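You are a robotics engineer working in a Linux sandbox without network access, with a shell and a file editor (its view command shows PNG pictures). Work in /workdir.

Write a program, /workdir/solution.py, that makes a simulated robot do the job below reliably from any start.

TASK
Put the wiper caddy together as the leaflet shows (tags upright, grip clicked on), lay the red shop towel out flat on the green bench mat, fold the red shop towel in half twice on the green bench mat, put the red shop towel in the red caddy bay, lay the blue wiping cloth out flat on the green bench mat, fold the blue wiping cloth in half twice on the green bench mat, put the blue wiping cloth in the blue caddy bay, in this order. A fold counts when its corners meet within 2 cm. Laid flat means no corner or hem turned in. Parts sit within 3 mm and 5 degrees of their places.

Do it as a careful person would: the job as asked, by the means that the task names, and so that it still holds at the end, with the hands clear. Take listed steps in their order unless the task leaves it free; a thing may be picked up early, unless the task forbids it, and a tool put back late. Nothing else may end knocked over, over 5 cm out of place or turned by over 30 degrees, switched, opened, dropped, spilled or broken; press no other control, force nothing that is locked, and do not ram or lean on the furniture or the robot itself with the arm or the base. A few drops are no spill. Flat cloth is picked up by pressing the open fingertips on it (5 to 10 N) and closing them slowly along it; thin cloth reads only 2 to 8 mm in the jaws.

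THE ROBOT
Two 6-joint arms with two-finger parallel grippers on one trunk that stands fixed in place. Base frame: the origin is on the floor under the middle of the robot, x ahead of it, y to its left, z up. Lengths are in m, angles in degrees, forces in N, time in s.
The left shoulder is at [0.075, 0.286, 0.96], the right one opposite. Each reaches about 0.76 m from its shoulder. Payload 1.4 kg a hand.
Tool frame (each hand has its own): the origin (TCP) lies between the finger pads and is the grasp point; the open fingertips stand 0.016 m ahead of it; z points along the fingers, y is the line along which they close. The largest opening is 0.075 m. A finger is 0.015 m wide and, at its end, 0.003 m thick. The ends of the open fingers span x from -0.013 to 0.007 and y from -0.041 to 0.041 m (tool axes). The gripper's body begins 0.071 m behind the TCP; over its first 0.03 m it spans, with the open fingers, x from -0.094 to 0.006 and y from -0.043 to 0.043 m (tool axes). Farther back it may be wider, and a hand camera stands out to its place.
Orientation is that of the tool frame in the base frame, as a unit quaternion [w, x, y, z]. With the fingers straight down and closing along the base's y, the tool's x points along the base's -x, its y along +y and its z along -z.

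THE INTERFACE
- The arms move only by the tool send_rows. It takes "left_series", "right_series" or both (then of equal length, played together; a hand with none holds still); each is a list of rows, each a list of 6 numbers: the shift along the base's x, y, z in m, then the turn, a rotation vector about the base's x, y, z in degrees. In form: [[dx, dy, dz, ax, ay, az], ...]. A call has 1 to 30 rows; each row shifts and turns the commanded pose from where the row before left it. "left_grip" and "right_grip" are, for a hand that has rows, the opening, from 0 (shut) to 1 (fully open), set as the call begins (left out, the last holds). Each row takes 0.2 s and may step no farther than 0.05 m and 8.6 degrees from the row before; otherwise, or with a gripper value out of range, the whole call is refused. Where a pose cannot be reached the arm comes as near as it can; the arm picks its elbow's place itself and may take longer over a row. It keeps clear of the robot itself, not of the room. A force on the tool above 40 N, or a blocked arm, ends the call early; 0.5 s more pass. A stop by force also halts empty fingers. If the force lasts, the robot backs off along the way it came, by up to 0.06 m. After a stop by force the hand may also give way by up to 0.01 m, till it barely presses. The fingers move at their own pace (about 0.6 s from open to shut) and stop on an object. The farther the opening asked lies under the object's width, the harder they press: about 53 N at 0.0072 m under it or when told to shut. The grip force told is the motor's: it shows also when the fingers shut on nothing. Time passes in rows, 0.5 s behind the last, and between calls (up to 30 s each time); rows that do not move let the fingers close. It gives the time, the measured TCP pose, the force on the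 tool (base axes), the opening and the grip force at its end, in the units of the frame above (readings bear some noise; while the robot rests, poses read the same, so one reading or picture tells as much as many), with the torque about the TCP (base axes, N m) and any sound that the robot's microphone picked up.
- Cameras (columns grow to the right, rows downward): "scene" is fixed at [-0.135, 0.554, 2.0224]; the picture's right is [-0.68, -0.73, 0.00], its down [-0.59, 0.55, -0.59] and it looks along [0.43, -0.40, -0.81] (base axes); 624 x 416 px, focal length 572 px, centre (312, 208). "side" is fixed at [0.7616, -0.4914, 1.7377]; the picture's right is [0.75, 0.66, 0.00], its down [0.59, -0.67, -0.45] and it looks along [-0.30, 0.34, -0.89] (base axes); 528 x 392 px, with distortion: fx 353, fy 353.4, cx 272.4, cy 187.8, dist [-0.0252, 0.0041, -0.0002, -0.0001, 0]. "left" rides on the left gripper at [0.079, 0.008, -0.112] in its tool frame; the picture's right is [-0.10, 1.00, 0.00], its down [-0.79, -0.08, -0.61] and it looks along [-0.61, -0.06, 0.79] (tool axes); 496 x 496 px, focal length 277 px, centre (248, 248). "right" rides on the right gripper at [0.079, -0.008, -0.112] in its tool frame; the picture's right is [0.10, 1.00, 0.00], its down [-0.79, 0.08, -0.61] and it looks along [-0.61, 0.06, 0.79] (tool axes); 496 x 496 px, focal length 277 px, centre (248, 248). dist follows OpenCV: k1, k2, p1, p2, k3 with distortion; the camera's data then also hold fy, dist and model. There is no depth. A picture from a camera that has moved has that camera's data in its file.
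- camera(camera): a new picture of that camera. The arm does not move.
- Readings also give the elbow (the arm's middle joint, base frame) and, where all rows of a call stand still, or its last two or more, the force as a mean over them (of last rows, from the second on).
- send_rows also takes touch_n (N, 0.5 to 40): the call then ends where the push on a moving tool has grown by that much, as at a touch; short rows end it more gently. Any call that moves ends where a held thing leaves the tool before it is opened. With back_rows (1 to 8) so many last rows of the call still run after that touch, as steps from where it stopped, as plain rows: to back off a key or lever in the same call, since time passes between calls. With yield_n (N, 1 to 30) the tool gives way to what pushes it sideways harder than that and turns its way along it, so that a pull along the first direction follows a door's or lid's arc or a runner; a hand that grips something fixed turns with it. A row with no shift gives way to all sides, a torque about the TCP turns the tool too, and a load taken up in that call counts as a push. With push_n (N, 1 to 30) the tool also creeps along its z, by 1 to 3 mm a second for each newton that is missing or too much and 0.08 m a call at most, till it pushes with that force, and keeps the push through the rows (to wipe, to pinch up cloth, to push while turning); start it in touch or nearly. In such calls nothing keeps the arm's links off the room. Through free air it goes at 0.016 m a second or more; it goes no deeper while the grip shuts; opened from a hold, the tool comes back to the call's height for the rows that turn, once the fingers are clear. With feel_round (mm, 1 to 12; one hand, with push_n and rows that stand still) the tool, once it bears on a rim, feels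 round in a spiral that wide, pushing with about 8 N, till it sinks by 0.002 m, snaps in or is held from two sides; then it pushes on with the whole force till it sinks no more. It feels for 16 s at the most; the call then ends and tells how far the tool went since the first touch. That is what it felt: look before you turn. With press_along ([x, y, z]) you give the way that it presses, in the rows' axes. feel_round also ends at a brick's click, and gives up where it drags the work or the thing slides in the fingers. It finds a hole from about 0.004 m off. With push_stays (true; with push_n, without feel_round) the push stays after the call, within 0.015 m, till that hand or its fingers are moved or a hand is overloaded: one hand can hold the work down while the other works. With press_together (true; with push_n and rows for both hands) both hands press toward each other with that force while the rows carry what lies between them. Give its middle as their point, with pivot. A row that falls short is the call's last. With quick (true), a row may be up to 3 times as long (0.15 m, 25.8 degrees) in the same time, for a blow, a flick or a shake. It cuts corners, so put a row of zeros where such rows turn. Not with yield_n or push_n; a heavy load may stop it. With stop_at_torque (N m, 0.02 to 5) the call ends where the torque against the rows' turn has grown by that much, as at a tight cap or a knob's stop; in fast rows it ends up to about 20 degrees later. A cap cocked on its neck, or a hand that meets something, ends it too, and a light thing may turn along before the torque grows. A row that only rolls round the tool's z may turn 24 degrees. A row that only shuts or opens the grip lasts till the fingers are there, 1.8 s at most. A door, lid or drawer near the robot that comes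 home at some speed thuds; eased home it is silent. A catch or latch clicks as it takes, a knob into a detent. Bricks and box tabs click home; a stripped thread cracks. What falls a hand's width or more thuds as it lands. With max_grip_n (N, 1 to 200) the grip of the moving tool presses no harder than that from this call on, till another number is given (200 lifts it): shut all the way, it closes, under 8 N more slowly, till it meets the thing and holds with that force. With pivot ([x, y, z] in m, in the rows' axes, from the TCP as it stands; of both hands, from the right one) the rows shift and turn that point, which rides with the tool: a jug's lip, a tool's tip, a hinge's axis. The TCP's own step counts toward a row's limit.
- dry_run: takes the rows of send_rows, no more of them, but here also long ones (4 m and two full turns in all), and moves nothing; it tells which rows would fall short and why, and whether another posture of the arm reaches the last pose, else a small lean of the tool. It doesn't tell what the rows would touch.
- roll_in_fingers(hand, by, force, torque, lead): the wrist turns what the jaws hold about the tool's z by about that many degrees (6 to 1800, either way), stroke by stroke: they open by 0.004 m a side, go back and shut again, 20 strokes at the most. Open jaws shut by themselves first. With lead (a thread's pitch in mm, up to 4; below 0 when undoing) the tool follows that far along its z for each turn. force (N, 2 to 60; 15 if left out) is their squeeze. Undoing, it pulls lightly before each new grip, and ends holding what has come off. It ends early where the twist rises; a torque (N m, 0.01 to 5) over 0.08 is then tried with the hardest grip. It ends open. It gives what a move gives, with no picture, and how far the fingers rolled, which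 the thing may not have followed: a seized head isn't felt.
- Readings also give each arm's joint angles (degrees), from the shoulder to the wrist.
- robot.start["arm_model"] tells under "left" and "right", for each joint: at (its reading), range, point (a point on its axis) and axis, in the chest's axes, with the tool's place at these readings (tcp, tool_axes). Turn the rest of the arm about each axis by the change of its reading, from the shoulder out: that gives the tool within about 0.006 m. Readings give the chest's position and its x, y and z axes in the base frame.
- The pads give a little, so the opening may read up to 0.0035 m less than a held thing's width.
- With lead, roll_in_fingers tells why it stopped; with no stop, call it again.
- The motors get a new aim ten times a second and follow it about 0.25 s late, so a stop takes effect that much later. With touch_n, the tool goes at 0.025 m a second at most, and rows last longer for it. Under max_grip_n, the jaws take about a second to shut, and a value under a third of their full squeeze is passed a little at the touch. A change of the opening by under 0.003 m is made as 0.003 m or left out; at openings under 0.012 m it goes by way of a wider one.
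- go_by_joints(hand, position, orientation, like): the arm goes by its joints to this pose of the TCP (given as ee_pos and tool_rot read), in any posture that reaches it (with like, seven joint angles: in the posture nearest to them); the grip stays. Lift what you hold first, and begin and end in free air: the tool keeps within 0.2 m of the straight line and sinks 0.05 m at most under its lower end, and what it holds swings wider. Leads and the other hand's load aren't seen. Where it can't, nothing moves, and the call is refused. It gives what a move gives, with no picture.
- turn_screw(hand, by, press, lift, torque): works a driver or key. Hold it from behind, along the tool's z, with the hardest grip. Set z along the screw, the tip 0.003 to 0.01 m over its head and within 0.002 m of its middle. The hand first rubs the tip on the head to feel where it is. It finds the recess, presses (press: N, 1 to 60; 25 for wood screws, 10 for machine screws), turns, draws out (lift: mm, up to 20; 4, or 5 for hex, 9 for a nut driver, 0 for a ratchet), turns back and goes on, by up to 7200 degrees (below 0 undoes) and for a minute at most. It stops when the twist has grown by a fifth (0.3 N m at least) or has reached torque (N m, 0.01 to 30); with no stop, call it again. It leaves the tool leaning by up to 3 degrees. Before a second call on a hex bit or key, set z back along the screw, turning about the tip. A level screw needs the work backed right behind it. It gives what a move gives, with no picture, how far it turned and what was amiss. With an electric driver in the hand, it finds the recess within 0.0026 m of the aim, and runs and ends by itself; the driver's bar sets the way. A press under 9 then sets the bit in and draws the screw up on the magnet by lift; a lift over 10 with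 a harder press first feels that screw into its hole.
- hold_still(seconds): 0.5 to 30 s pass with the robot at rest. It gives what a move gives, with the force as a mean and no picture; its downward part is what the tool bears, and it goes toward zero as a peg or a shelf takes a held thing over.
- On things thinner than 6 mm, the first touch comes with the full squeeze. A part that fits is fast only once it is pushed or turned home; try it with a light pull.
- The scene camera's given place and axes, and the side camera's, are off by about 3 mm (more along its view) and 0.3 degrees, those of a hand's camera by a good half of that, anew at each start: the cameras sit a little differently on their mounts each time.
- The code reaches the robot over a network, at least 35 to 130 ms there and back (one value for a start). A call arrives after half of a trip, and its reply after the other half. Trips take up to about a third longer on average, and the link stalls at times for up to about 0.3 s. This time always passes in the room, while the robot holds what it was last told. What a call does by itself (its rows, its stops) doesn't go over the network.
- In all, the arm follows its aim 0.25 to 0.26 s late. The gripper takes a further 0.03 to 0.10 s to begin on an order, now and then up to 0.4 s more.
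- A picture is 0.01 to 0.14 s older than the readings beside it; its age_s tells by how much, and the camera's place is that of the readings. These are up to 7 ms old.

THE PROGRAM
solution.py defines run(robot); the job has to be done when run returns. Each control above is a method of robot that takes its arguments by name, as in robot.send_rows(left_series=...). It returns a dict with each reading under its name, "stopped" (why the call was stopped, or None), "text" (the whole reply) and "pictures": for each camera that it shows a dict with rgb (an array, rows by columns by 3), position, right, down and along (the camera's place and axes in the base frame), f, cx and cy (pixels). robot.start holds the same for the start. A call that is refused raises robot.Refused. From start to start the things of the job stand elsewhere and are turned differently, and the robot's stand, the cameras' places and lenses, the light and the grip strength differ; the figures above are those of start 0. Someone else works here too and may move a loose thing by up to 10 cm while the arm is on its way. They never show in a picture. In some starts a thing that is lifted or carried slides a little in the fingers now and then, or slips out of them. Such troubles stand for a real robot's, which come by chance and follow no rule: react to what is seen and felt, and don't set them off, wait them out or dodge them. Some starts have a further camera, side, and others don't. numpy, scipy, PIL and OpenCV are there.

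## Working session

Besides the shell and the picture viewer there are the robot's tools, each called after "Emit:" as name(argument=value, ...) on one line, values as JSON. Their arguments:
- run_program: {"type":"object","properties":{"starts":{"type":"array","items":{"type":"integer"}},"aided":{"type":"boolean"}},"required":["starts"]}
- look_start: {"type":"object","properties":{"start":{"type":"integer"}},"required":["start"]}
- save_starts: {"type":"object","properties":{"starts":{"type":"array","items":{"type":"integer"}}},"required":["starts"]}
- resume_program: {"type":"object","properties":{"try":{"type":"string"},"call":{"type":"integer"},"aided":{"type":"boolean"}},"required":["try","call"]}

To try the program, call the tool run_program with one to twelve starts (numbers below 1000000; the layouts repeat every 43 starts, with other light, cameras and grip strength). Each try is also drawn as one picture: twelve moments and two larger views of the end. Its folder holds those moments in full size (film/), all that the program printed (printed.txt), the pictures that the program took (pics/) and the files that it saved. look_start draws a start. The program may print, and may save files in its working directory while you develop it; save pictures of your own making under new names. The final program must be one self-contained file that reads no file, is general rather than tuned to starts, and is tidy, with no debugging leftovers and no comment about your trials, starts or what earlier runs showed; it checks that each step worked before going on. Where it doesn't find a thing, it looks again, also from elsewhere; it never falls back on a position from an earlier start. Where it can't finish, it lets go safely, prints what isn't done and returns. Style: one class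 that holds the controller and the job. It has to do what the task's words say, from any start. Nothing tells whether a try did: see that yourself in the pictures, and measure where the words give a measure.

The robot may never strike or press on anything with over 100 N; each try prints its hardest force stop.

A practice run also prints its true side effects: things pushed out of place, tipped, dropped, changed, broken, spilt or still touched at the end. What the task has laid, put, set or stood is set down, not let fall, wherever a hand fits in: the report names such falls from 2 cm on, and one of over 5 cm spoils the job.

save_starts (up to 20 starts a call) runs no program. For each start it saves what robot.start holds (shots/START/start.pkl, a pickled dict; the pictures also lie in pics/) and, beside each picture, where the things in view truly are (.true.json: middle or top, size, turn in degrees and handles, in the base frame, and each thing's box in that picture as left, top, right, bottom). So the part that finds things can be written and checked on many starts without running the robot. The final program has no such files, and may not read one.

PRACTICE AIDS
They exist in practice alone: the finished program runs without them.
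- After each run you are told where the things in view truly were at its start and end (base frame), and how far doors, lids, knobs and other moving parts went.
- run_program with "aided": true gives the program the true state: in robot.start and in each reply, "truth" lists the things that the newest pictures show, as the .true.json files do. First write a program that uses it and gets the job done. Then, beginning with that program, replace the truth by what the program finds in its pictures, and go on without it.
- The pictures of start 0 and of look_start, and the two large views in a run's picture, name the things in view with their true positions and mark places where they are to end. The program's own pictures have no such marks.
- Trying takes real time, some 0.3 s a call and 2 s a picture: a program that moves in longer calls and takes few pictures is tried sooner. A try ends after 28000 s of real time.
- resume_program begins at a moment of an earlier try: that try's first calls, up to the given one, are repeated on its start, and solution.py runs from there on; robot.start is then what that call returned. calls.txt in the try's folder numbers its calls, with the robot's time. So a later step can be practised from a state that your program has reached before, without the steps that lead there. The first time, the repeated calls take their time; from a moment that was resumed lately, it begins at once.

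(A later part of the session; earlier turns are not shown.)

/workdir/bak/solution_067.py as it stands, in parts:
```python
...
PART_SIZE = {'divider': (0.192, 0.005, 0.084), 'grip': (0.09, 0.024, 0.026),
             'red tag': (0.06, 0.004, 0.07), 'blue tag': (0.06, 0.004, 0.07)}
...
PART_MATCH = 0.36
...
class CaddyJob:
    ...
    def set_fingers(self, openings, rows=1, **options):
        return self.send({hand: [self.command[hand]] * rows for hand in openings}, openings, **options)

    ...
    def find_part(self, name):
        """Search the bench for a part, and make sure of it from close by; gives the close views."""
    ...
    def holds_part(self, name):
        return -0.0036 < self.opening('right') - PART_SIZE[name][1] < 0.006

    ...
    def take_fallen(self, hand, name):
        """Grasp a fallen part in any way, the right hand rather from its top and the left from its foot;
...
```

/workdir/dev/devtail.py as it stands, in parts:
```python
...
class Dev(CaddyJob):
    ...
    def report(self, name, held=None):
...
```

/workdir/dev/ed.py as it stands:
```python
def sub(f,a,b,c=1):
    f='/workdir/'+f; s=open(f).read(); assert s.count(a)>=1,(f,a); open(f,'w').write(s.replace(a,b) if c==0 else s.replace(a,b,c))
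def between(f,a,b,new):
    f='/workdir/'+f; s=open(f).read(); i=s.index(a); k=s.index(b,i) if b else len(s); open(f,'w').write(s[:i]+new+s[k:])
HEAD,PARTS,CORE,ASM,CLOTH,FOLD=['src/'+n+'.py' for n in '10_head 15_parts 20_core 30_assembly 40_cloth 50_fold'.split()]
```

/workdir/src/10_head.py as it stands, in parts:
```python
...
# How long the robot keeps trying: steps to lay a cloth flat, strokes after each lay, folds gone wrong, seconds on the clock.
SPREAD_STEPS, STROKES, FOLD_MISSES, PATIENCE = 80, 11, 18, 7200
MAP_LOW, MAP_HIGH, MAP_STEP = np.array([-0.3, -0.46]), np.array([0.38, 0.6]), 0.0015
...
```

```bash
cd /workdir; for s in 42 85 128; do echo == $s; grep "SLIDE\|SWING\|GRASP\|INSPECT grip\|STOP\|MARK" runs/071_start$s/dev.txt | cut -c1-200 | head -40; done; grep -n "def swing_round" -B60 -A50 src/30_assembly.py
```

```text
== 42
GRASP divider 0 0 0 0 0.04032 0 0.02
INSPECT grip 0.5 [ 0.284 -0.375 -0.001] 95 [0.53, 0.45] true [ 0.28  -0.376  0.013] yaw 95.0 tilt 0
SLIDE grip 45 15 0 0.0036 [array([ 0.2851, -0.3858,  0.022 ]), array([ 0.2495, -0.4341,  0.022 ])]
SLIDE grip 42 30 0 0.0062 [array([ 0.2851, -0.3858,  0.022 ]), array([ 0.2495, -0.4341,  0.022 ])]
INSPECT grip 0.35 [ 0.247 -0.426 -0.   ] 94 [0.46, 0.33] true [ 0.247 -0.441  0.013] yaw 92.0 tilt 0
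SLIDE grip 36 15 0 0.0133 [array([ 0.2458, -0.447 ,  0.0205]), array([ 0.1858, -0.4459,  0.0205])]
INSPECT grip 0.49 [ 0.214 -0.449 -0.002] 50 [0.57, 0.48] true [ 0.214 -0.45   0.011] yaw 48.0 tilt 74
INSPECT grip 0.5 [ 0.205 -0.445 -0.001] 42 [0.54, 0.48] true [ 0.204 -0.445  0.012] yaw 42.0 tilt 90
INSPECT grip 0.61 [ 0.211 -0.451  0.   ] 45 [0.65, 0.64] true [ 0.212 -0.452  0.012] yaw 45.0 tilt 90
INSPECT grip 0.64 [ 0.22  -0.455 -0.   ] 52 [0.66, 0.65] true [ 0.219 -0.457  0.012] yaw 52.0 tilt 90
INSPECT grip 0.06 [ 0.006 -0.025  0.002] 147 [0.07, 0.05] true [ 0.219 -0.457  0.012] yaw 52.0 tilt 90
INSPECT grip 0.63 [ 0.219 -0.455 -0.001] 52 [0.66, 0.64] true [ 0.219 -0.457  0.012] yaw 52.0 tilt 90
== 85
GRASP divider 0 0 0 0 0.04032 0 0.02
INSPECT grip 0.61 [ 0.285 -0.376 -0.001] 95 [0.55, 0.58] true [ 0.28  -0.376  0.013] yaw 95.0 tilt 0
SLIDE grip 45 90 15 0.0017 [array([ 0.2646, -0.4152,  0.0187]), array([ 0.3183, -0.3968,  0.0187])]
SLIDE grip 48 90 30 0.0022 [array([ 0.2646, -0.4152,  0.0187]), array([ 0.3183, -0.3968,  0.0187])]
INSPECT grip 0.71 [ 0.311 -0.361 -0.   ] 131 [0.52, 0.63] true [ 0.308 -0.362  0.013] yaw 131.0 tilt 0
GRASP grip 52 0 30 0 0.016 180 0.063
INSPECT grip 0.62 [ 0.316 -0.359  0.   ] 162 [0.32, 0.4] true [ 0.315 -0.36   0.013] yaw 162.0 tilt 0
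GRASP grip 52 4 0 0 0.016 180 0.039
INSPECT grip 0.67 [ 0.002 -0.029  0.003] 0 [0.44, 0.39] true [ 0.002 -0.03   0.015] yaw -180.0 tilt 0
GRASP grip 0 0 0 0 0.021 0 0.039
== 128
GRASP divider 0 0 0 0 0.04032 0 0.02
INSPECT grip 0.59 [ 0.283 -0.375 -0.   ] 95 [0.48, 0.56] true [ 0.28  -0.376  0.013] yaw 95.0 tilt 0
SLIDE grip 45 90 15 0.0026 [array([ 0.2634, -0.4141,  0.0196]), array([ 0.3171, -0.3957,  0.0196])]
SLIDE grip 48 90 30 0.0032 [array([ 0.2634, -0.4141,  0.0196]), array([ 0.3171, -0.3957,  0.0196])]
INSPECT grip 0.65 [ 0.311 -0.362 -0.   ] 129 [0.52, 0.63] true [ 0.308 -0.362  0.013] yaw 129.0 tilt 0
GRASP grip 52 -4 30 0.015 0.016 180 0.055
INSPECT grip 0.57 [ 0.32  -0.355  0.001] 160 [0.34, 0.38] true [ 0.319 -0.356  0.013] yaw 159.0 tilt 0
GRASP grip 56 0 0 0 0.016 180 0.039
INSPECT grip 0.58 [ 0.319 -0.355  0.001] 160 [0.34, 0.36] true [ 0.319 -0.356  0.013] yaw 159.0 tilt 0
GRASP grip 56 0 0 0 0.016 180 0.039
INSPECT grip 0.65 [ 0.001 -0.031  0.002] 0 [0.43, 0.39] true [ 0.001 -0.031  0.015] yaw 180.0 tilt 0
GRASP grip 0 0 0 0 0.021 0 0.039
113-        self.move_on({'right': grasp}, speed=0.04)
114-        held = compose(inverse(self.pose('right')), place)
115-        self.set_fingers({'right': 0.0})
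116-        self.report(name)
117-        if self.holds_part(name) and abs(held[1][1, 0]) < 0.35:
118-            if self.shift(['right'], 0.035 * Z, speed=0.05) and self.holds_part(name):
119-                del self.parts[name]
120-                return held
121-        self.set_fingers({'right': self.opening('right') + 0.015})
122-        self.shift(['right'], 0.02 * back + 0.03 * Z, speed=0.08)
123-        return None
124-
125-    def take_fallen(self, hand, name):
126-        """Grasp a fallen part in any way, the right hand rather from its top and the left from its foot;
127-        gives its pose in the hand, or None if that failed."""
128-        place, choices = self.parts[name], []
129-        floor = min(carried(place, part_pieces(name, fallen=True)[0])[:, 2].min(), PATCH_TOP)
130-        for (point, across, width), way, lean in itertools.product(part_holds(name), (1, -1), range(-55, 56, 5)):
131-            closing, opening = way * place[1] @ across, min(width + 0.017, FULL_OPENING)
132-            down = unit(closing[2] * closing - Z)
133-            rotation = np.c_[np.cross(closing, down), closing, down] @ turn(Y, lean)
134-            pose = carried(place, point) - (FINGERTIP - 0.005 - PART_SIZE[name][1] / 4) * rotation[:, 2], rotation
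135-            sunk = max(0, floor - jaw_points(pose, opening)[:, 2].min())
136-            if sunk < 0.009 and down[2] < -0.6:
137-                cost = (rotation[2, 2] + place[1][:, 2] @ rotation @ [0, 0.01, -0.28 * SIDE[hand]]
138-                        + (pose[0] - place[0]) @ rotation[:, 0] / 2)
139-                choices.append((cost, shifted(pose, sunk * Z), opening))
140-        for _, grasp, opening in sorted(choices, key=lambda choice: choice[0]):
141-            path = [shifted(grasp, -back * grasp[1][:, 2]) for back in (0.04, 0.014, 0)]
142-            if all(self.room(hand, pose) > 3 and self.gap_to_things(hand, pose, opening, name) > 0.001 for pose in path):
143-                break
144-        else:
145-            return self.slide_clear(name)
146-        say('RESCUE', hand, name, self.wrist_state(hand, grasp).round(), opening)
147-        self.fly({hand: path[0]}, openings={hand: opening}, max_grip_n=200)
148-        self.move({hand: path[1]}, speed=0.06)
149-        self.press({hand: grasp}, 1.0)
150-        held = compose(inverse(self.pose(hand)), place)
151-        self.set_fingers({hand: 0.0})
152-        if self.opening(hand) > 0.001:
153-            del self.parts[name]
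154-            return held
155-        self.move({hand: path[0]}, openings={hand: opening})
156-        return None
157-
158-    def fingertip_path(self, name, points):
159-        """Poses that take the right hand's shut fingertips through points at a part; None if the hand has no room there."""
160-        ahead = self.bearing('right', points[0])
161-        stances = itertools.product(range(-21, 70, 3), range(-105, 106, 15), (0, 15, -15, 30, -30))
162-        widest, best = 0.0015, None
163-        for lean, off, aside in sorted(stances, key=lambda c: abs(c[0]) + abs(c[1]) / 4 + abs(c[2]) / 2):
164-            rotation = hand_rotation(ahead + off, lean, ahead + aside)
165-            path = [(point - FINGERTIP * rotation[:, 2], rotation) for point in points]
166-            if widest < 0.005 and all(self.room('right', pose) > 3 for pose in path):
167-                gap = min(self.gap_to_things('right', pose, 0, name) for pose in path)
168-                if gap > widest:
169-                    widest, best = gap, path
170-                    say('SLIDE', name, lean, off, aside, round(gap, 4), points)
171-        return best
172-
173:    def swing_round(self, name):
174-        """Push one end of a loose part that the jaws cannot get at, so that it comes to point more along the arm."""
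175-        for other in [other for other in PART_SIZE if other not in self.parts]:
176-            self.find_part(other)
177-        place, size = self.parts[name], PART_SIZE[name]
178-        along, across = (axis * np.sign(axis @ toward(self.bearing('right', place[0]))) for axis in place[1].T[:2])
179-        for end, height in () if PART_FOOT[name] else itertools.product((1, -1), (0.016, 0.02)):
180-            spot = place[0] + end * (size[0] / 2 - 0.008) * along - size[1] / 2 * across + height * Z
181-            path = self.fingertip_path(name, [spot - 0.011 * across, spot + 0.044 * across - 0.014 * end * along])
182-            if path:
183-                self.fly({'right': shifted(path[0], 0.025 * Z)}, openings={'right': 0.0})
184-                self.move_on({'right': path}, speed=0.03)
185-                self.shift(['right'], 0.06 * Z - 0.015 * across, speed=0.08)
186-                self.parts[name] = shifted(place, 0.008 * across)
187-                return None
188-        raise RuntimeError(f'the {name} is out of reach')
189-
190-    def slide_clear(self, name):
191-        """Set the right fingertips on a fallen part and slide it, past the caddy's walls, toward the middle
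192-        of the bay that it lies in, or else toward the open bench on its side of the caddy."""
193-        middle = carried(self.parts[name], PART_SIZE[name][2] / 2 * Z)
194-        within = carried(inverse(self.caddy), middle)
195-        in_bay = np.all(abs(within[:2]) < CADDY_HALF)
196-        goal = carried(self.caddy, np.sign(within[0]) * 0.09 * X if in_bay else (0.27 if within[1] > 0 else -0.19) * Y - 0.04 * X)
197-        for swerve in self.random.uniform(-25, 25) + np.array([0, 25, -25, 50, -50, 75, -75, 100, -100]):
198-            way = turn(Z, swerve) @ (goal - middle) * [1, 1, 0]
199-            spot, way = middle + 0.008 * unit(way) + PART_SIZE[name][1] / 2 * Z, min(length(way), 0.06) * unit(way)
200-            walled = not in_bay and np.all(abs(carried(inverse(self.caddy), spot + way)[:2]) < CADDY_HALF + 0.03)
201-            path = not walled and self.fingertip_path(name, [spot, spot + way])
202-            if path:
203-                self.fly({'right': shifted(path[0], 0.1 * Z)})
204-                self.stroke([{'right': path}], 0.0, 3.0)
205-                self.parts[name] = shifted(self.parts[name], 0.7 * way)
206-                return None
207-        raise RuntimeError(f'the {name} has fallen where it cannot be reached')
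208-
209-    def hand_over(self, name):
210-        """Tip up a part that lies on the mat with the left hand, and take it with the right;
211-        gives its pose in that hand, or None if that failed."""
212-        self.park('right')
213-        held = self.take_fallen('left', name)
214-        if not held:
215-            self.park('left')
216-            return None
217-        place = np.array([-0.02, 0.02, {'divider': 0.008, 'grip': 0.06}.get(name, 0.04)]), turn(X, 40 if name == 'grip' else 50)
218-        poses = [compose(place, inverse(compose(held, (np.zeros(3), turn(Z, way))))) for way in (0, 180)]
219-        pose = min(poses, key=lambda pose: pose[1][2, 2])
220-        self.move({'left': pose}, speed=0.04, spin=18)
221-        self.report(name)
222-        if self.opening('left') > 0.012:
223-            grasp = shifted(compose(place, top_grasp(name)), self.pose('left')[0] - pose[0] + 0.005 * (name != 'divider') * place[1][:, 2])
```

View /workdir/runs/071_start42/film.png

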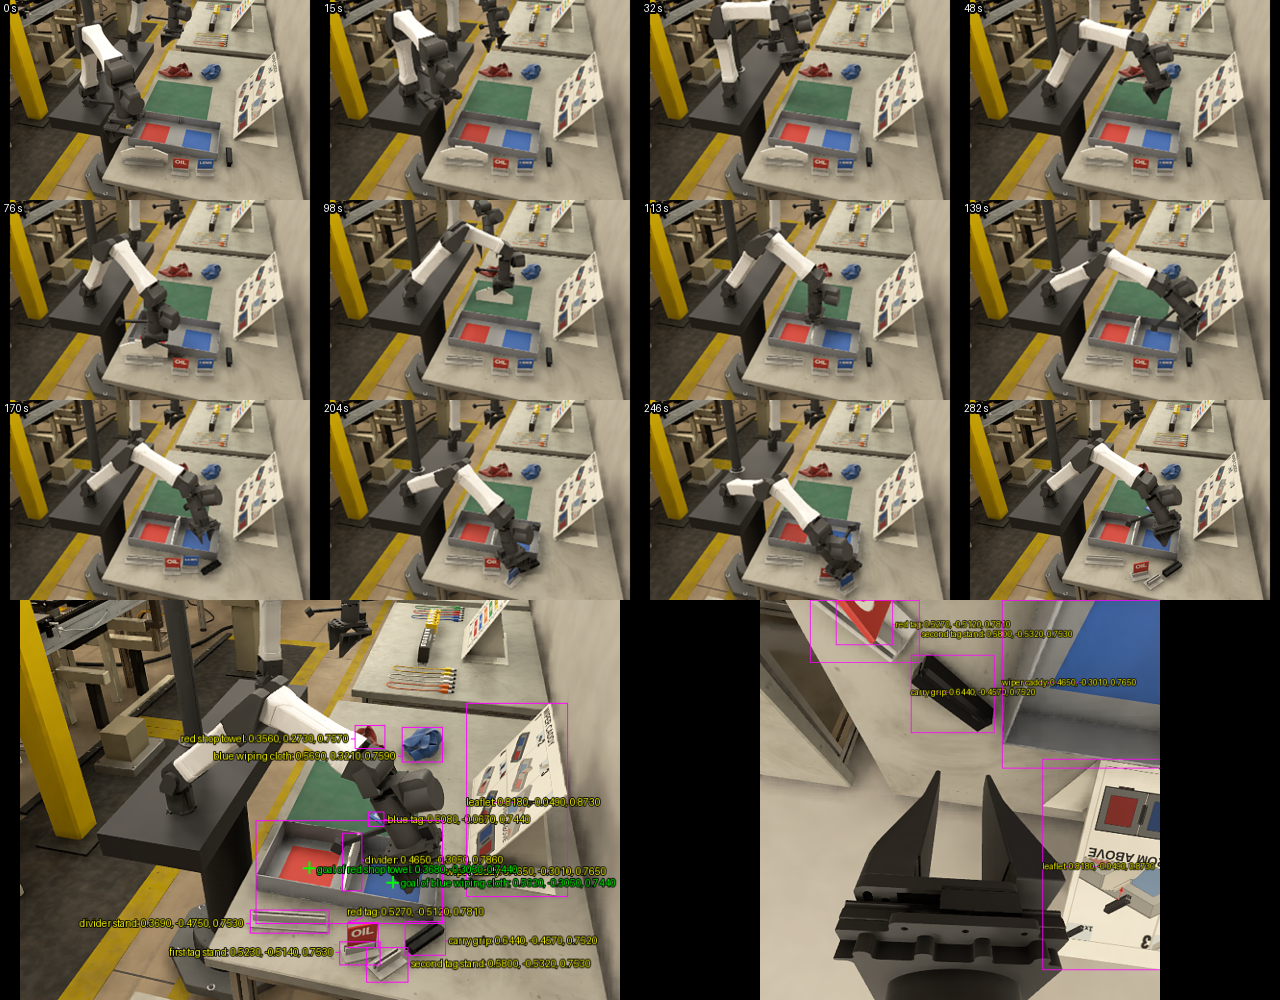

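```bash
cd /workdir; grep -n "INSPECT grip" -B12 runs/071_start42/dev.txt | head -40 | cut -c1-220; sed -n 1,112p src/30_assembly.py; sed -n 436,475p src/30_assembly.py
```

```text
73-REPORT 74 divider true [-0. -0.  0.] yaw 0 tilt 0 caddy [0. 0.] belief [ 0.5  0.6 -0.9] [ 0.1  0.1 -0. ]
74-75 put_in 1r 1s t=116 | r [39.6, -304.8, 66.0] e[-0.6, 1.0, 2.0] F[0.0, -1.0, -0.6] op 17.3/0  
75-76 put_in 4r 1s t=118 | r [39.8, -305.1, 109.9] e[-0.8, 0.8, -4.0] F[-0.4, 0.4, -0.2] op 17.3/0  
76-77 fly 10r 3s t=120 | r [24.7, -286.4, 206.1] e[0.2, 0.8, -2.9] F[0.7, 0.2, 0.8] op 30.2/0  
77-78 look right support 58 innov [-0.5  1.8 -0.7] [0.09 0.17 0.05] caddy [  40.5 -304. ] -0.02
78-79 fly 12r 4s t=124 | r [16.1, -311.5, 206.4] e[0.2, 1.2, -2.7] F[-0.1, -0.2, 0.9] op 30.2/0  
79-80 look right support 70 innov [ 0.2 -1.3 -0.4] [-0.08 -0.01 -0.  ] caddy [  40.1 -304.5] 0.03
80-SEAT divider 0.82 [ 0.3 -1.7 -0.3] [-0.4  0.2 -0.1]
81-81 fly 15r 5s t=130 | r [229.2, -356.8, 136.9] e[0.0, 1.1, 2.7] F[-2.2, 0.5, 0.1] op 30.2/0  
82-82 look right support 0 innov [-0.4  0.9  0.2] [ 0.03 -0.02  0.21] caddy [  40.1 -304.5] 0.03
83-83 fly 11r 3s t=133 | r [224.7, -364.1, 132.8] e[-0.4, 0.6, 0.2] F[-5.2, 0.9, -0.2] op 30.2/0  
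84-84 look right support 0 innov [-1.2 -0.2 -0.6] [-0.02  0.17  0.03] caddy [  41.7 -304.5] 0.10
85:INSPECT grip 0.5 [ 0.284 -0.375 -0.001] 95 [0.53, 0.45] true [ 0.28  -0.376  0.013] yaw 95.0 tilt 0
--
89-85 fly 5r 8s t=139 | r [274.2, -385.2, 138.1] e[0.0, 1.1, 4.3] F[-3.6, 0.2, 0.4] op 30.2/0  
90-STROKE 0.0 {'right': [-6.0, -42.0, 0.0, 22.0]}
91-86 hover 4r 2s t=141 | r [283.3, -371.3, 48.1] e[-0.0, 0.9, 0.2] F[-3.7, 0.3, 0.7] op 0.0/41 {'max_grip_n': 200} 
92-87 press 9r 3s t=144 | r [279.7, -378.9, 39.5] e[21.2, 1.7, 31.0] F[-4.6, 0.2, 4.3] op 0.0/40  
93-STROKE on [array([5., 5., 6.])]
94-88 slide 7r 3s t=146 | r [245.0, -442.3, 39.9] e[34.9, 5.4, 36.2] F[0.3, 1.4, 5.6] op 0.0/41  
95-STROKE off [array([  6., -10.,   6.])]
96-89 lift_off 5r 2s t=147 | r [244.8, -441.5, 95.5] e[-0.3, 1.4, -4.5] F[-0.5, 0.2, -0.2] op 0.0/41  
97-90 fly 14r 3s t=151 | r [216.9, -392.8, 132.9] e[0.2, 0.3, 0.9] F[-5.8, 1.1, 0.1] op 30.0/0  
98-91 look right support 0 innov [-1.  -0.  -0.1] [ 0.01  0.05 -0.06] caddy [  41.7 -304.5] 0.10
99-92 fly 11r 3s t=154 | r [206.9, -396.7, 129.9] e[0.5, 0.3, 2.1] F[0.2, -1.2, 1.2] op 30.0/0  
100-93 look right support 0 innov [-1.2 -0.5 -0. ] [-0.03  0.1   0.06] caddy [  41.5 -303.9] -0.07
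101:INSPECT grip 0.35 [ 0.247 -0.426 -0.   ] 94 [0.46, 0.33] true [ 0.247 -0.441  0.013] yaw 92.0 tilt 0
--
104-94 fly 4r 4s t=159 | r [239.5, -441.8, 139.2] e[2.2, 1.1, 5.3] F[2.8, -0.7, 0.0] op 30.0/0  
105-STROKE 0.0 {'right': [-9.0, -35.0, 0.0, 1.0]}
106-95 hover 4r 2s t=161 | r [250.9, -445.2, 49.4] e[-0.5, -0.2, 2.2] F[0.5, -0.2, -0.1] op 0.0/43 {'max_grip_n': 200} 
107-96 press 8r 3s t=163 | r [244.8, -443.2, 41.4] e[22.0, -2.3, 31.1] F[3.5, -0.2, 5.6] op 0.0/43  
108-STROKE on [array([8., 2., 8.])]
109-97 slide 7r 3s t=165 | r [163.4, -441.2, 16.0] e[20.6, -1.8, 16.9] F[0.4, 0.9, 3.7] op 0.0/43  
110-STROKE off [array([-13.,   2., -17.])]
111-98 lift_off 4r 2s t=167 | r [162.0, -440.8, 71.8] e[-1.6, 0.7, -4.4] F[-1.9, 0.7, -1.5] op 0.0/43  
112-99 fly 12r 2s t=170 | r [175.3, -425.9, 135.8] e[-1.4, 0.2, 1.9] F[-2.6, 0.5, -0.4] op 30.0/0  
113-100 look right support 0 innov [-0.5 -0.1 -0.3] [ 0.07 -0.06 -0.05] caddy [  41.5 -303.9] -0.07
114-101 fly 11r 2s t=173 | r [171.1, -430.4, 132.1] e[-0.9, 0.0, -1.0] F[0.7, -0.6, 0.0] op 30.0/0  
115-102 look right support 0 innov [-1.1 -1.3 -0.7] [ 0.01  0.1  -0.09] caddy [  42.  -304.8] -0.14

    # ------------------------------------------------------------ finding and taking the parts

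    def gap_to_things(self, hand, pose, opening, but=None):
        """The least distance from a hand to the caddy and the parts, and from all but its fingers to the bench."""
        centres, radii = (values[6:] for values in self.balls(hand, pose))
        jaws = jaw_points(pose, opening)
        boxes = [(compose(self.caddy, (np.array(foot), np.eye(3))), size) for foot, size in CADDY_WALLS]
        boxes += [(self.leaflet, LEAFLET_SIZE)] + [(place, PART_SIZE[name]) for name, place in self.parts.items() if name != but]
        return min((centres[:, 2] - radii).min(),
                   *(min(box_gap(jaws, *box).min(), (box_gap(centres, *box) - radii).min()) for box in boxes))

    def fly(self, goals, height=0.15, **options):
        """Move the hands to their poses over the top of everything on the bench."""
        return self.move({hand: [(at_height(position, max(position[2], height)), rotation)
                                 for position, rotation in (self.aim(hand), goal)] + [goal]
                          for hand, goal in goals.items()}, **options)

    def places_on_bench(self, low, high, step):
        """A grid of points on the bench, the mat and the caddy's floor, and how far outside the caddy each lies."""
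        places = level_grid(low, high, step, 0.0).reshape(-1, 3)
        outside = (abs(carried(inverse(self.caddy), places)[:, :2]) - CADDY_HALF).max(1)
        places[:, 2] = np.where(outside < 0, PATCH_TOP, MAT_TOP * (abs(places).max(1) < MAT_HALF))
        return places, outside

    def find_part(self, name):
        """Search the bench for a part, and make sure of it from close by; gives the close views."""
        places, outside = self.places_on_bench((-0.18, -0.59), (0.45, 0.2), 0.004)
        beyond = carried(inverse(self.leaflet), places)
        left = (beyond[:, 0] < 0.02) | (abs(beyond[:, 1]) > LEAFLET_SIZE[1] / 2 - 0.02)
        in_the_open = (beyond[:, 0] < -0.01) | (beyond[:, 1] < -0.35)
        for attempt in range(4):
            if attempt or not self.overview:
                self.overview = []
                for target, yaw in OVERVIEW:
                    self.fly({'right': self.view_pose('right', target, 0.4, yaw + 12 * attempt, 26)}, openings={'right': 0.0})
                    self.overview.append(self.look('right'))
            for roll, where in ((0, places[left & (outside > 0.01)] + PART_FOOT[name] * Z),
                                (PART_ROLLS[name][0], places[left & in_the_open])):
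                place = search_part(name, self.overview, where, roll)[0]
                views = self.inspect_part(name, place)
                if views:
                    return views
                if attempt:
                    left &= length((places - carried(place, PART_SIZE[name][2] / 2 * Z))[:, :2]) > 0.03
        raise RuntimeError(f'the {name} is not to be found')

    def inspect_part(self, name, place):
        """Fix a part's pose, standing or fallen, from two close views; gives them, or None if the part is not there."""
        views = []
        middle = carried(place, PART_SIZE[name][2] / 2 * Z)
        for off in (-45, 15):
            self.fly({'right': self.view_pose('right', middle * [1, 1, 2], 0.24, self.bearing('right', middle) + off, 28)},
                     openings={'right': 0.03})
            views.append(self.look('right'))
        place, match = search_part(name, views, self.places_on_bench(middle - 0.015, middle + 0.015, 0.003)[0] + PART_FOOT[name] * Z)
        near = self.places_on_bench(middle - 0.03, middle + 0.03, 0.004)[0]
        fits = [(*search_part(name, views, near, roll), roll) for roll in PART_ROLLS[name]]
        fallen, fallen_match, _ = max(fits, key=lambda fit: fit[1] + 0.04 * (fit[2] > 75))
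        say('INSPECT', name, round(match, 2), place[0].round(3), round(heading(place[1][:, 0])), [round(float(f[1]), 2) for f in fits], self.truly(name))
        if fallen_match > max(match + 0.02, PART_MATCH + 0.18 * (name == 'divider')) and fallen[1][2, 2] < 0.96:
            place = lettering_up(name, views, fallen) if 'tag' in name else fallen
            say('FALLEN', carried(place, PART_SIZE[name][2] / 2 * Z).round(3), place[1][:, 0].round(2), place[1][:, 2].round(2))
        elif match < PART_MATCH:
            return None
        self.parts[name] = place
        return views

    def plan_grasp(self, name, place):
        """The right hand's most upright pose, and its opening, for taking a part across its thickness; None if there is none."""
        size = PART_SIZE[name]
        if name == 'grip':
            choices = itertools.product(range(-24, 65, 4), range(-32, 33, 4), (0, 15, -15, 30, -30, 42, -42, 54, -54),
                                        (0, 0.015, 0.028), (0.021, 0.016, 0.01))
        else:
            choices = itertools.product(range(-24, 67, 3), [0], range(-15, 16, 5), (0, 0.008, 0.015), (0.48 * size[2], 0.027, 0.017))
        choices = sorted(choices, key=lambda c: np.hypot(c[0], 1.5 * c[1]) + abs(c[2]) + 700 * c[3] - 2500 * c[4])
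        for (lean, roll, skew, nearer, overlap), way in itertools.product(choices, (0, 180)):
            rotation = turn(Z, way + skew) @ turn(X, roll) @ hand_rotation(0, lean)
            tips = at_height(0.006 * rotation[:, 2] - nearer * toward(way), size[2] - overlap)
            pose = compose(place, (tips - FINGERTIP * rotation[:, 2], rotation))
            if arm_joints('right', compose(self.bench, pose))[1] < -0.12:
                continue
            path = [pose, shifted(pose, 0.03 * Z), shifted(pose, -0.02 * pose[1][:, 2])]
            if min(self.room('right', p) for p in path) > 3:
                opening = next((width for width in np.arange(size[1] + 0.015, FULL_OPENING, 0.004)
                                if box_gap(jaw_points(pose, width), place, size).min() > 0.003), None)
                if (opening and jaw_points(pose, opening)[:, 2].min() > 0.003
                        and all(self.gap_to_things('right', p, opening, name) > 0.003 for p in path)):
                    say('GRASP', name, lean, roll, skew, nearer, overlap, way, round(opening, 3))
                    return pose, opening
        return None

    def holds_part(self, name):
        return -0.0036 < self.opening('right') - PART_SIZE[name][1] < 0.006

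    def take_part(self, name, views, wary):
        """Grasp a part and lift it clear; gives its pose in the right hand, or None if that failed.
        When wary, the hand stays off unless its last look shows the part still there."""
        planned = self.parts[name]
        plan = self.plan_grasp(name, planned)
        if plan is None:
            return self.swing_round(name)
        grasp, opening = plan
        back = -grasp[1][:, 2]
        self.fly({'right': shifted(grasp, 0.02 * back + 0.035 * Z)}, openings={'right': opening}, max_grip_n=200)
        views = views + [self.look('right')]
        if wary and fit_standing_part(name, views[-1:], planned)[1] < PART_MATCH / 2:
            return None
        place = fit_standing_part(name, views, planned)[0]
        grasp = compose(place, compose(inverse(planned), grasp))
        self.move({'right': shifted(grasp, 0.02 * back + 0.012 * Z)}, speed=0.06)

    def assemble(self, name):
        """Fetch a part and put it in its seat, setting it upright first if it has fallen."""
        views = self.find_part(name)
        for attempt in range(16):
            self.mark('found')
            position, top = self.parts[name][0], self.parts[name][1][:, 2]
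            if top[2] > 0.96:
                held, ready = self.take_part(name, views, attempt % 2 == 0), True
            elif length(position) < 0.09 and top[1] < -0.75:
                held, ready = self.hand_over(name), True
            else:
                held, ready = self.take_fallen('right', name), False
            if held and not ready:
                self.set_on_mat(name, held, PART_ROLLS[name][0])
            elif held and self.put_in(name, held):
                return
            views = name in self.parts and self.inspect_part(name, self.parts.pop(name))
            if not views:
                self.overview = []
                views = self.find_part(name)
        raise RuntimeError(f'the {name} does not go into its place')
```

```bash
cd /workdir; ls src; grep -n "def fit_part\|def resting\|def part_poses\|def locate" src/*.py; grep -n "^def " src/15*.py src/1[1-9]*.py | cut -c1-140
```

```text
10_head.py
15_parts.py
20_core.py
30_assembly.py
40_cloth.py
50_fold.py
60_job.py
90_run.py
src/15_parts.py:34:def resting(name, rotation):
src/15_parts.py:80:def fit_part(name, pieces, views, pose, spread):
src/15_parts.py:5:def prism(outline, half_depth):
src/15_parts.py:9:def part_pieces(name, hidden=0.0, fallen=False):
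src/15_parts.py:25:def part_holds(name):
src/15_parts.py:34:def resting(name, rotation):
src/15_parts.py:40:def top_grasp(name, lean=0):
src/15_parts.py:46:def part_tone(name, view):
src/15_parts.py:55:def outline_match(name, pieces, views, poses, reach):
src/15_parts.py:80:def fit_part(name, pieces, views, pose, spread):
src/15_parts.py:94:def fit_standing_part(name, views, pose):
src/15_parts.py:99:def search_part(name, views, places, roll=0):
src/15_parts.py:126:def lettering_up(name, views, pose):
src/15_parts.py:133:def search_leaflet(views):
src/15_parts.py:5:def prism(outline, half_depth):
src/15_parts.py:9:def part_pieces(name, hidden=0.0, fallen=False):
src/15_parts.py:25:def part_holds(name):
src/15_parts.py:34:def resting(name, rotation):
src/15_parts.py:40:def top_grasp(name, lean=0):
src/15_parts.py:46:def part_tone(name, view):
src/15_parts.py:55:def outline_match(name, pieces, views, poses, reach):
src/15_parts.py:80:def fit_part(name, pieces, views, pose, spread):
src/15_parts.py:94:def fit_standing_part(name, views, pose):
src/15_parts.py:99:def search_part(name, views, places, roll=0):
src/15_parts.py:126:def lettering_up(name, views, pose):
src/15_parts.py:133:def search_leaflet(views):
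```

```bash
cd /workdir; cat > /tmp/st.py <<'E'
import re,glob,numpy as np
rows=[]
for f in sorted(glob.glob('runs/0[4-7]*/dev.txt')):
    seen=set()
    for l in open(f):
        m=re.match(r'INSPECT (grip|red tag|blue tag|divider) ([-\d.]+) \[(.*?)\] \S+ \[(.*?)\] true \[(.*?)\] yaw \S+ tilt (\d+)',l)
        if m:
            p=np.array(m[3].split(),float);t=np.array(m[5].split(),float)
            if np.hypot(*(p-t)[:2])<0.04: rows.append((m[1],float(m[2]),max(map(float,m[4].split(','))),int(m[6]),m[1] not in seen,f))
            seen.add(m[1])
for n in ('grip','red tag','blue tag','divider'):
    print(n,'upright',np.sort([round(r[2]-r[1],2) for r in rows if r[0]==n and r[3]<10])[-14:], len([r for r in rows if r[0]==n and r[3]<10]))
    print(n,'fallen',np.sort([round(r[2]-r[1],2) for r in rows if r[0]==n and r[3]>=10])[:24], len([r for r in rows if r[0]==n and r[3]>=10]))
E
python3 /tmp/st.py; grep -n "self.overview\b.*=\|self.parts = \|self.parts, " src/*.py; sed -n 34,39p src/15_parts.py; sed -n 99,125p src/15_parts.py; cat src/60_job.py; grep -n "PART_ROLLS =\|PART_FOOT =\|PART_SIZE =\|PART_MATCH" src/10_head.py
```

```text
grip upright [-0.03 -0.03 -0.03 -0.03 -0.02 -0.02  0.    0.03  0.07  0.08  0.1   0.11
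  0.15  0.17] 142
grip fallen [0.   0.02 0.03 0.03 0.03 0.03 0.03 0.04 0.04 0.04 0.04 0.06 0.06 0.07
 0.08 0.09 0.1  0.1  0.11 0.11 0.11 0.11 0.11 0.11] 73
red tag upright [-0.05 -0.05 -0.05 -0.05 -0.04 -0.04 -0.04 -0.03 -0.03 -0.03 -0.03 -0.03
 -0.03 -0.02] 54
red tag fallen [0.12 0.27 0.37 0.4  0.47 0.48 0.48 0.49 0.5  0.51 0.51 0.51 0.52 0.52
 0.53 0.53 0.54 0.54 0.55 0.56] 20
blue tag upright [-0.18 -0.18 -0.18 -0.18 -0.17 -0.17 -0.15 -0.15 -0.15 -0.14 -0.14 -0.12
 -0.11 -0.07] 51
blue tag fallen [0.36 0.41 0.45 0.45 0.48 0.48 0.5  0.52 0.58 0.6  0.61] 11
divider upright [-0.21 -0.21 -0.2  -0.2  -0.2  -0.19 -0.19 -0.18 -0.18 -0.15 -0.12 -0.11
 -0.11  0.07] 66
divider fallen [0.55 0.55 0.56 0.58] 4
src/20_core.py:11:        self.parts = {}
src/20_core.py:13:        self.overview = []
src/30_assembly.py:34:                self.overview = []
src/30_assembly.py:455:                self.overview = []
def resting(name, rotation):
    """The pose of a part that is turned so and rests on a level surface, over the origin."""
    corners = part_pieces(name, fallen=True)[0] @ rotation.T
    return -at_height(corners.mean(0), corners[:, 2].min()), rotation


def search_part(name, views, places, roll=0):
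    """The pose at one of the places, upright or rolled over so far, at which the views show the part best, and the match."""
    rest = resting(name, turn(X, roll))
    pieces = [carried(rest, piece) for piece in (part_pieces(name, fallen=True) if roll else part_pieces(name, STAND_DEPTH))]
    inner = np.vstack([0.6 * piece + 0.4 * piece.mean(0) for piece in pieces])
    widest = np.ones([161 if roll else 15 if name == 'divider' else 81] * 2, np.uint8)
    peaks = [cv2.dilate(cv2.morphologyEx(part_tone(name, view), cv2.MORPH_TOPHAT, widest), disc(2)) for view in views]
    lacks = [view['clear'] * (1 - np.tanh(peak / (5 if roll and name == 'divider' else 1))) for view, peak in zip(views, peaks)]

    def promise(points):
        lack = [sample(image, project(view, points)) for view, image in zip(views, lacks)]
        seen = np.sum([sample(view['clear'], project(view, points)) for view in views], 0)
        return (seen - np.sum(lack, 0)) / (seen + 0.3) if roll else (1 - np.max(lack, 0)) * (seen > 0)

    places = places[np.argsort(-promise(places + pieces[0].mean(0)))[:2500]]
    leads = []
    for yaw in np.arange(0, 360 if roll else 180, 0.7 / PART_SIZE[name][0]):
        likely = places[np.argsort(-promise(places[:, None] + inner @ turn(Z, -yaw)).mean(1))[:1200 if roll else 400]]
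        match = outline_match(name, pieces, views, (likely, turn(Z, yaw)[None]), 2.5)
        leads.append((match.max(), (likely[match.argmax()], turn(Z, yaw))))
    leads.sort(key=lambda lead: -lead[0])
    aslant = 0.15 * (0 < roll < 75)
    spread = [0.003, 0.003, 0.0007 + aslant / 100, aslant, aslant, 0.006 / PART_SIZE[name][0]]
    pose, match = max((fit_part(name, pieces, views, pose, spread) for _, pose in leads[:4]), key=lambda fit: fit[1])
    return compose(pose, rest), match



    # ------------------------------------------------------------ the job

    def time_used(self):
        return (time.time() - self.began) / PATIENCE

    def withdraw(self):
        """Set down whatever the hands still hold, and take them clear of the work."""
        for hand in HANDS:
            if self.reading[hand + '_grip_force'] > 3 and self.opening(hand) > 0.001:
                self.fly({hand: self.reach_down(hand, [0, 0.08 * SIDE[hand], 0.1])}, CARRY_HEIGHT)
                self.shift([hand], -0.08 * Z, speed=0.05)
                self.let_go([hand], self.opening(hand) + 0.02)
        self.fly({hand: self.park_pose(hand) for hand in HANDS})

    def work(self):
        """Do the steps of the job in their order, and tell which of them are left undone."""
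        steps = [('find the mat and the caddy', self.calibrate, ())]
        steps += [(f'fit the {name}', self.assemble, (name,)) for name in PART_SIZE]
        steps += [(f'lay flat, fold and stow the {colour} cloth', self.put_away, (colour, time_share))
                  for colour, time_share in (('red', 0.8), ('blue', 1.0))]
        for number, (_, step, arguments) in enumerate(steps):
            try:
                step(*arguments)
            except Exception as trouble:
                print(f'Stopped: {trouble}. Not done:', '; '.join(words for words, _, _ in steps[number:]))
                break
        else:
            print('The caddy is put together and both cloths lie folded in their bays.')
        self.withdraw()
59:PART_SIZE = {'divider': (0.192, 0.005, 0.084), 'grip': (0.09, 0.024, 0.026),
61:PART_FOOT = {'divider': 0.006, 'grip': 0.0, 'red tag': 0.006, 'blue tag': 0.006}
68:PART_ROLLS = {'divider': (90, 70, 50, 25), 'grip': (78, 180), 'red tag': (90, 65, 45, 20), 'blue tag': (90, 65, 45, 20)}
69:PART_MATCH = 0.36
```

```bash
cd /workdir; cat >> /tmp/st.py <<'E'
for r in rows:
    if r[3]<10 and r[2]-r[1]>-0.025: print(r)
print('first & fallen')
for r in rows:
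    if r[3]>=10 and r[4]: print(r)
E
python3 /tmp/st.py | tail -n +17; sed -n 1,22p src/20_core.py
```

```text
('red tag', 0.46, 0.44, 0, True, 'runs/050_start223/dev.txt')
('grip', 0.77, 0.75, 0, False, 'runs/066_start392/dev.txt')
('divider', 0.36, 0.43, 0, True, 'runs/066_start416/dev.txt')
('grip', 0.37, 0.52, 0, False, 'runs/069_start42/dev.txt')
('grip', 0.64, 0.74, 0, False, 'runs/069_start42/dev.txt')
('grip', 0.22, 0.3, 0, False, 'runs/069_start42/dev.txt')
('grip', 0.36, 0.53, 0, False, 'runs/069_start85/dev.txt')
('grip', 0.65, 0.63, 0, False, 'runs/071_start128/dev.txt')
('grip', 0.5, 0.53, 0, True, 'runs/071_start42/dev.txt')
('grip', 0.35, 0.46, 0, False, 'runs/071_start42/dev.txt')
first & fallen

class CaddyJob:
    """The controller for both arms, and the job that it does with them."""

    def __init__(self, robot):
        self.robot = robot
        self.reading = robot.start
        self.began = time.time()
        self.bench = (BENCH_HEIGHT * Z, np.eye(3))
        self.caddy = self.leaflet = None
        self.parts = {}
        self.empty_bays = list(BAY_X)
        self.overview = []
        self.random = np.random.default_rng(0)
        self.command = {hand: self.read_pose(hand) for hand in HANDS}
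        self.joints = {hand: arm_joints(hand, self.command[hand])[0] for hand in HANDS}
        self.play = {hand: np.zeros(6) for hand in HANDS}
        self.error = {hand: np.zeros(len(ERROR_SPREAD)) for hand in HANDS}
        self.doubt = {hand: np.diag(ERROR_SPREAD ** 2) for hand in HANDS}
        self.mount_shift = {hand: np.zeros(3) for hand in HANDS}
        self.mount = {hand: compose(inverse(self.read_pose(hand)), self.given_camera(robot.start['pictures'][hand]))
                      for hand in HANDS}
```

```bash
cd /workdir; cat > /tmp/e.py <<'E'
from ed import *
sub(CORE,"        self.parts = {}\n","        self.parts = {}\n        self.handled = set()\n")
sub(ASM,"""        if fallen_match > max(match + 0.02, PART_MATCH""","""        lead = 0.02 if name in self.handled or match < PART_MATCH else 0.15
        if fallen_match > max(match + lead, PART_MATCH""")
sub(ASM,"""        self.set_fingers({'right': 0.0})
        self.report(name)
        if self.holds_part(name) and abs""","""        self.set_fingers({'right': 0.0})
        self.handled.add(name)
        self.report(name)
        if self.holds_part(name) and abs""")
sub(ASM,"""        place, choices = self.parts[name], []
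        floor =""","""        self.handled.add(name)
        place, choices = self.parts[name], []
        floor =""")
sub(ASM,"""        for other in [other for other in PART_SIZE if other not in self.parts]:
            self.find_part(other)
        place, size =""","""        self.find_other_parts()
        place, size =""")
sub(ASM,"""    def inspect_part(self""","""    def find_other_parts(self):
        \"\"\"Find the parts whose turn has not come yet, so that the hand can keep clear of them.\"\"\"
        for name in PART_SIZE:
            if name not in self.parts:
                self.find_part(name)

    def inspect_part(self""")
sub(ASM,"""            else:
                held, ready = self.take_fallen('right', name), False""","""            else:
                self.find_other_parts()
                held, ready = self.take_fallen('right', name), False""")
E
cd dev; PYTHONPATH=.:$PYTHONPATH python3 /tmp/e.py; cd ..; grep -n "time_used" -B6 -A8 src/40_cloth.py src/50_fold.py | cut -c1-170; ls -l --time-style=full-iso runs/067_start3[2-8]/printed.txt bak/solution_067.py; for s in 32 33 35 36 37 38 39 41; do ls -l --time-style=full-iso runs/067_start$s/pics | sed -n '2p;$p' | awk '{printf $7" "}'; tail -1 runs/067_start$s/calls.txt | cut -c1-60; done
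```

```text
src/50_fold.py-190-        A corner that outlasts the combing may be curled up, above all a near one: then the cloth is turned over,
src/50_fold.py-191-        which doubles the held hem until the next lay. Small waves that outlast the strokes are put up with."""
src/50_fold.py-192-        colour, due, done, last_way = cloth['colour'], [], [], 0
src/50_fold.py-193-        for step in range(SPREAD_STEPS):
src/50_fold.py-194-            if lies_flat(cloth, min(0.0007 * len(done), 0.004) + 0.004 * (step / 30) ** 2):
src/50_fold.py-195-                return cloth
src/50_fold.py:196:            if self.time_used() > 1:
src/50_fold.py-197-                break
src/50_fold.py-198-            if abs(cloth['middle']).max() > MAT_HALF:
src/50_fold.py-199-                handled, due, done = self.draw_out(cloth), [], []
src/50_fold.py-200-            elif not self.smooth(cloth, due, done):
src/50_fold.py-201-                blunt = hem_faults(cloth)[1]
src/50_fold.py-202-                if len(done) > 2 and blunt.max() > CURLED:
src/50_fold.py-203-                    turn_over = self.random.random() < (0.3, 0.85, 0.85, 0.3)[blunt.argmax()]
src/50_fold.py-204-                grips, way = self.plan_lay(cloth, handled)
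--
src/50_fold.py-461-    def put_away(self, colour, time_share):
src/50_fold.py-462-        """Lay a cloth flat, fold it twice and put it in its bay. A step that leaves the cloth as it was is tried once
src/50_fold.py-463-        more; where one comes out wrong, the cloth is laid flat again, other side up if a corner curls. The margin
src/50_fold.py-464-        that the checks keep is given up as the misses mount, or as the job's time nears this share."""
src/50_fold.py-465-        cloth, spine, curled, folds, again, misses = self.whole_cloth(colour, []), [], False, 0, True, 0
src/50_fold.py-466-        while misses < FOLD_MISSES:
src/50_fold.py:467:            slack = 0.012 * max((misses / FOLD_MISSES) ** 3, min(self.time_used() / time_share, 0.92) ** 10)
src/50_fold.py-468-            if folds == 0:
src/50_fold.py-469-                self.pics = False
src/50_fold.py-470-                cloth = self.spread(cloth or self.fetch_back(colour), spine, curled)
src/50_fold.py-471-                curled = hem_faults(cloth)[1][1:3].max() > BLUNT / 2 or misses % 3 == 2
src/50_fold.py-472-                self.pics = True
src/50_fold.py-473-            say('ACT', ('fold1', 'fold2', 'stow')[folds])
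src/50_fold.py-474-            done = (self.fold_once, self.fold_again, self.stow)[folds](cloth)
src/50_fold.py-475-            if done and folds == 2 and self.lies_in_bay(colour, slack):
-rw-r--r-- 1 agent agent 125643 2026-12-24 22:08:59.790965409 +0000 bak/solution_067.py
-rw-r--r-- 1 agent agent     68 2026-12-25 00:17:14.072830322 +0000 runs/067_start32/printed.txt
-rw-r--r-- 1 agent agent    100 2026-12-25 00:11:49.072844917 +0000 runs/067_start33/printed.txt
-rw-r--r-- 1 agent agent    164 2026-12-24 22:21:40.573141698 +0000 runs/067_start34/printed.txt
-rw-r--r-- 1 agent agent     68 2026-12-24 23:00:48.373036261 +0000 runs/067_start35/printed.txt
-rw-r--r-- 1 agent agent     68 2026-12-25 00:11:47.185780134 +0000 runs/067_start36/printed.txt
-rw-r--r-- 1 agent agent    100 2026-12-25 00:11:42.336845220 +0000 runs/067_start37/printed.txt
-rw-r--r-- 1 agent agent     68 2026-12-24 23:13:37.833001705 +0000 runs/067_start38/printed.txt
00:00:00.000000000 00:00:00.000000000 1505 2694.5 s send_rows
00:00:00.000000000 00:00:00.000000000 1288 2368.0 s send_rows
00:00:00.000000000 00:00:00.000000000 665 1131.8 s send_rows
00:00:00.000000000 00:00:00.000000000 1359 2433.2 s send_rows
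00:00:00.000000000 00:00:00.000000000 1503 2651.7 s send_rows
00:00:00.000000000 00:00:00.000000000 812 1411.8 s send_rows
00:00:00.000000000 00:00:00.000000000 1344 2536.0 s send_rows
00:00:00.000000000 00:00:00.000000000 610 1037.4 s send_rows
```

```bash
cd /workdir; grep -n "self.parts" src/20_core.py src/40_cloth.py src/50_fold.py | cut -c1-170; grep -n "in self.parts\|self.parts\.\(get\|items\|values\)" src/30_assembly.py | cut -c1-170; sed -i 's/PATIENCE = 80, 11, 18, 7200/PATIENCE = 80, 11, 18, 4450/' src/10_head.py; python3 dev/strip.py; python3 -m py_compile solution.py; grep -n "PATIENCE" solution.py; grep -n "say(\|self.mark\|self.report\|truly\|self.pics\|open(" solution.py; python3 -m pyflakes solution.py 2>&1 | head; diff bak/solution_071.py solution.py; cp solution.py bak/solution_072.py; ls runs | sed 's/.*start//' | sort -n | uniq | tail -12 | tr '\n' ' '; ls runs | grep -c "start171$"
```

```text
src/20_core.py:11:        self.parts = {}
src/20_core.py:318:        parts = covered(view, [box_corners(place, PART_SIZE[name]) for name, place in self.parts.items()])
9:        boxes += [(self.leaflet, LEAFLET_SIZE)] + [(place, PART_SIZE[name]) for name, place in self.parts.items() if name != but]
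51:            if name not in self.parts:
409:        if name == 'grip' or name not in self.parts:
462:            views = name in self.parts and self.inspect_part(name, self.parts.pop(name))
unused globals []
unused attrs {'__init__'} unknown attrs set()
work unused set() unknown {'trouble'}
2259 lines; longest 150 ; over 135: 13
88:SPREAD_STEPS, STROKES, FOLD_MISSES, PATIENCE = 80, 11, 18, 4450
2228:        return (time.time() - self.began) / PATIENCE
752:        """Where the tool truly is when the motors read this pose."""
757:        """What the motors read when the tool truly has this pose."""
python3.13: No module named pyflakes
88c88
< SPREAD_STEPS, STROKES, FOLD_MISSES, PATIENCE = 80, 11, 18, 7200
---
> SPREAD_STEPS, STROKES, FOLD_MISSES, PATIENCE = 80, 11, 18, 4450
728a729
>         self.handled = set()
1206a1208,1213
>     def find_other_parts(self):
>         """Find the parts whose turn has not come yet, so that the hand can keep clear of them."""
>         for name in PART_SIZE:
>             if name not in self.parts:
>                 self.find_part(name)
> 
1219c1226,1227
<         if fallen_match > max(match + 0.02, PART_MATCH + 0.18 * (name == 'divider')) and fallen[1][2, 2] < 0.96:
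---
>         lead = 0.02 if name in self.handled or match < PART_MATCH else 0.15
>         if fallen_match > max(match + lead, PART_MATCH + 0.18 * (name == 'divider')) and fallen[1][2, 2] < 0.96:
1271a1280
>         self.handled.add(name)
1282a1292
>         self.handled.add(name)
1328,1329c1338
<         for other in [other for other in PART_SIZE if other not in self.parts]:
<             self.find_part(other)
---
>         self.find_other_parts()
1584a1594
>                 self.find_other_parts()
400 402 411 412 413 415 416 417 418 420 421 422 0
```

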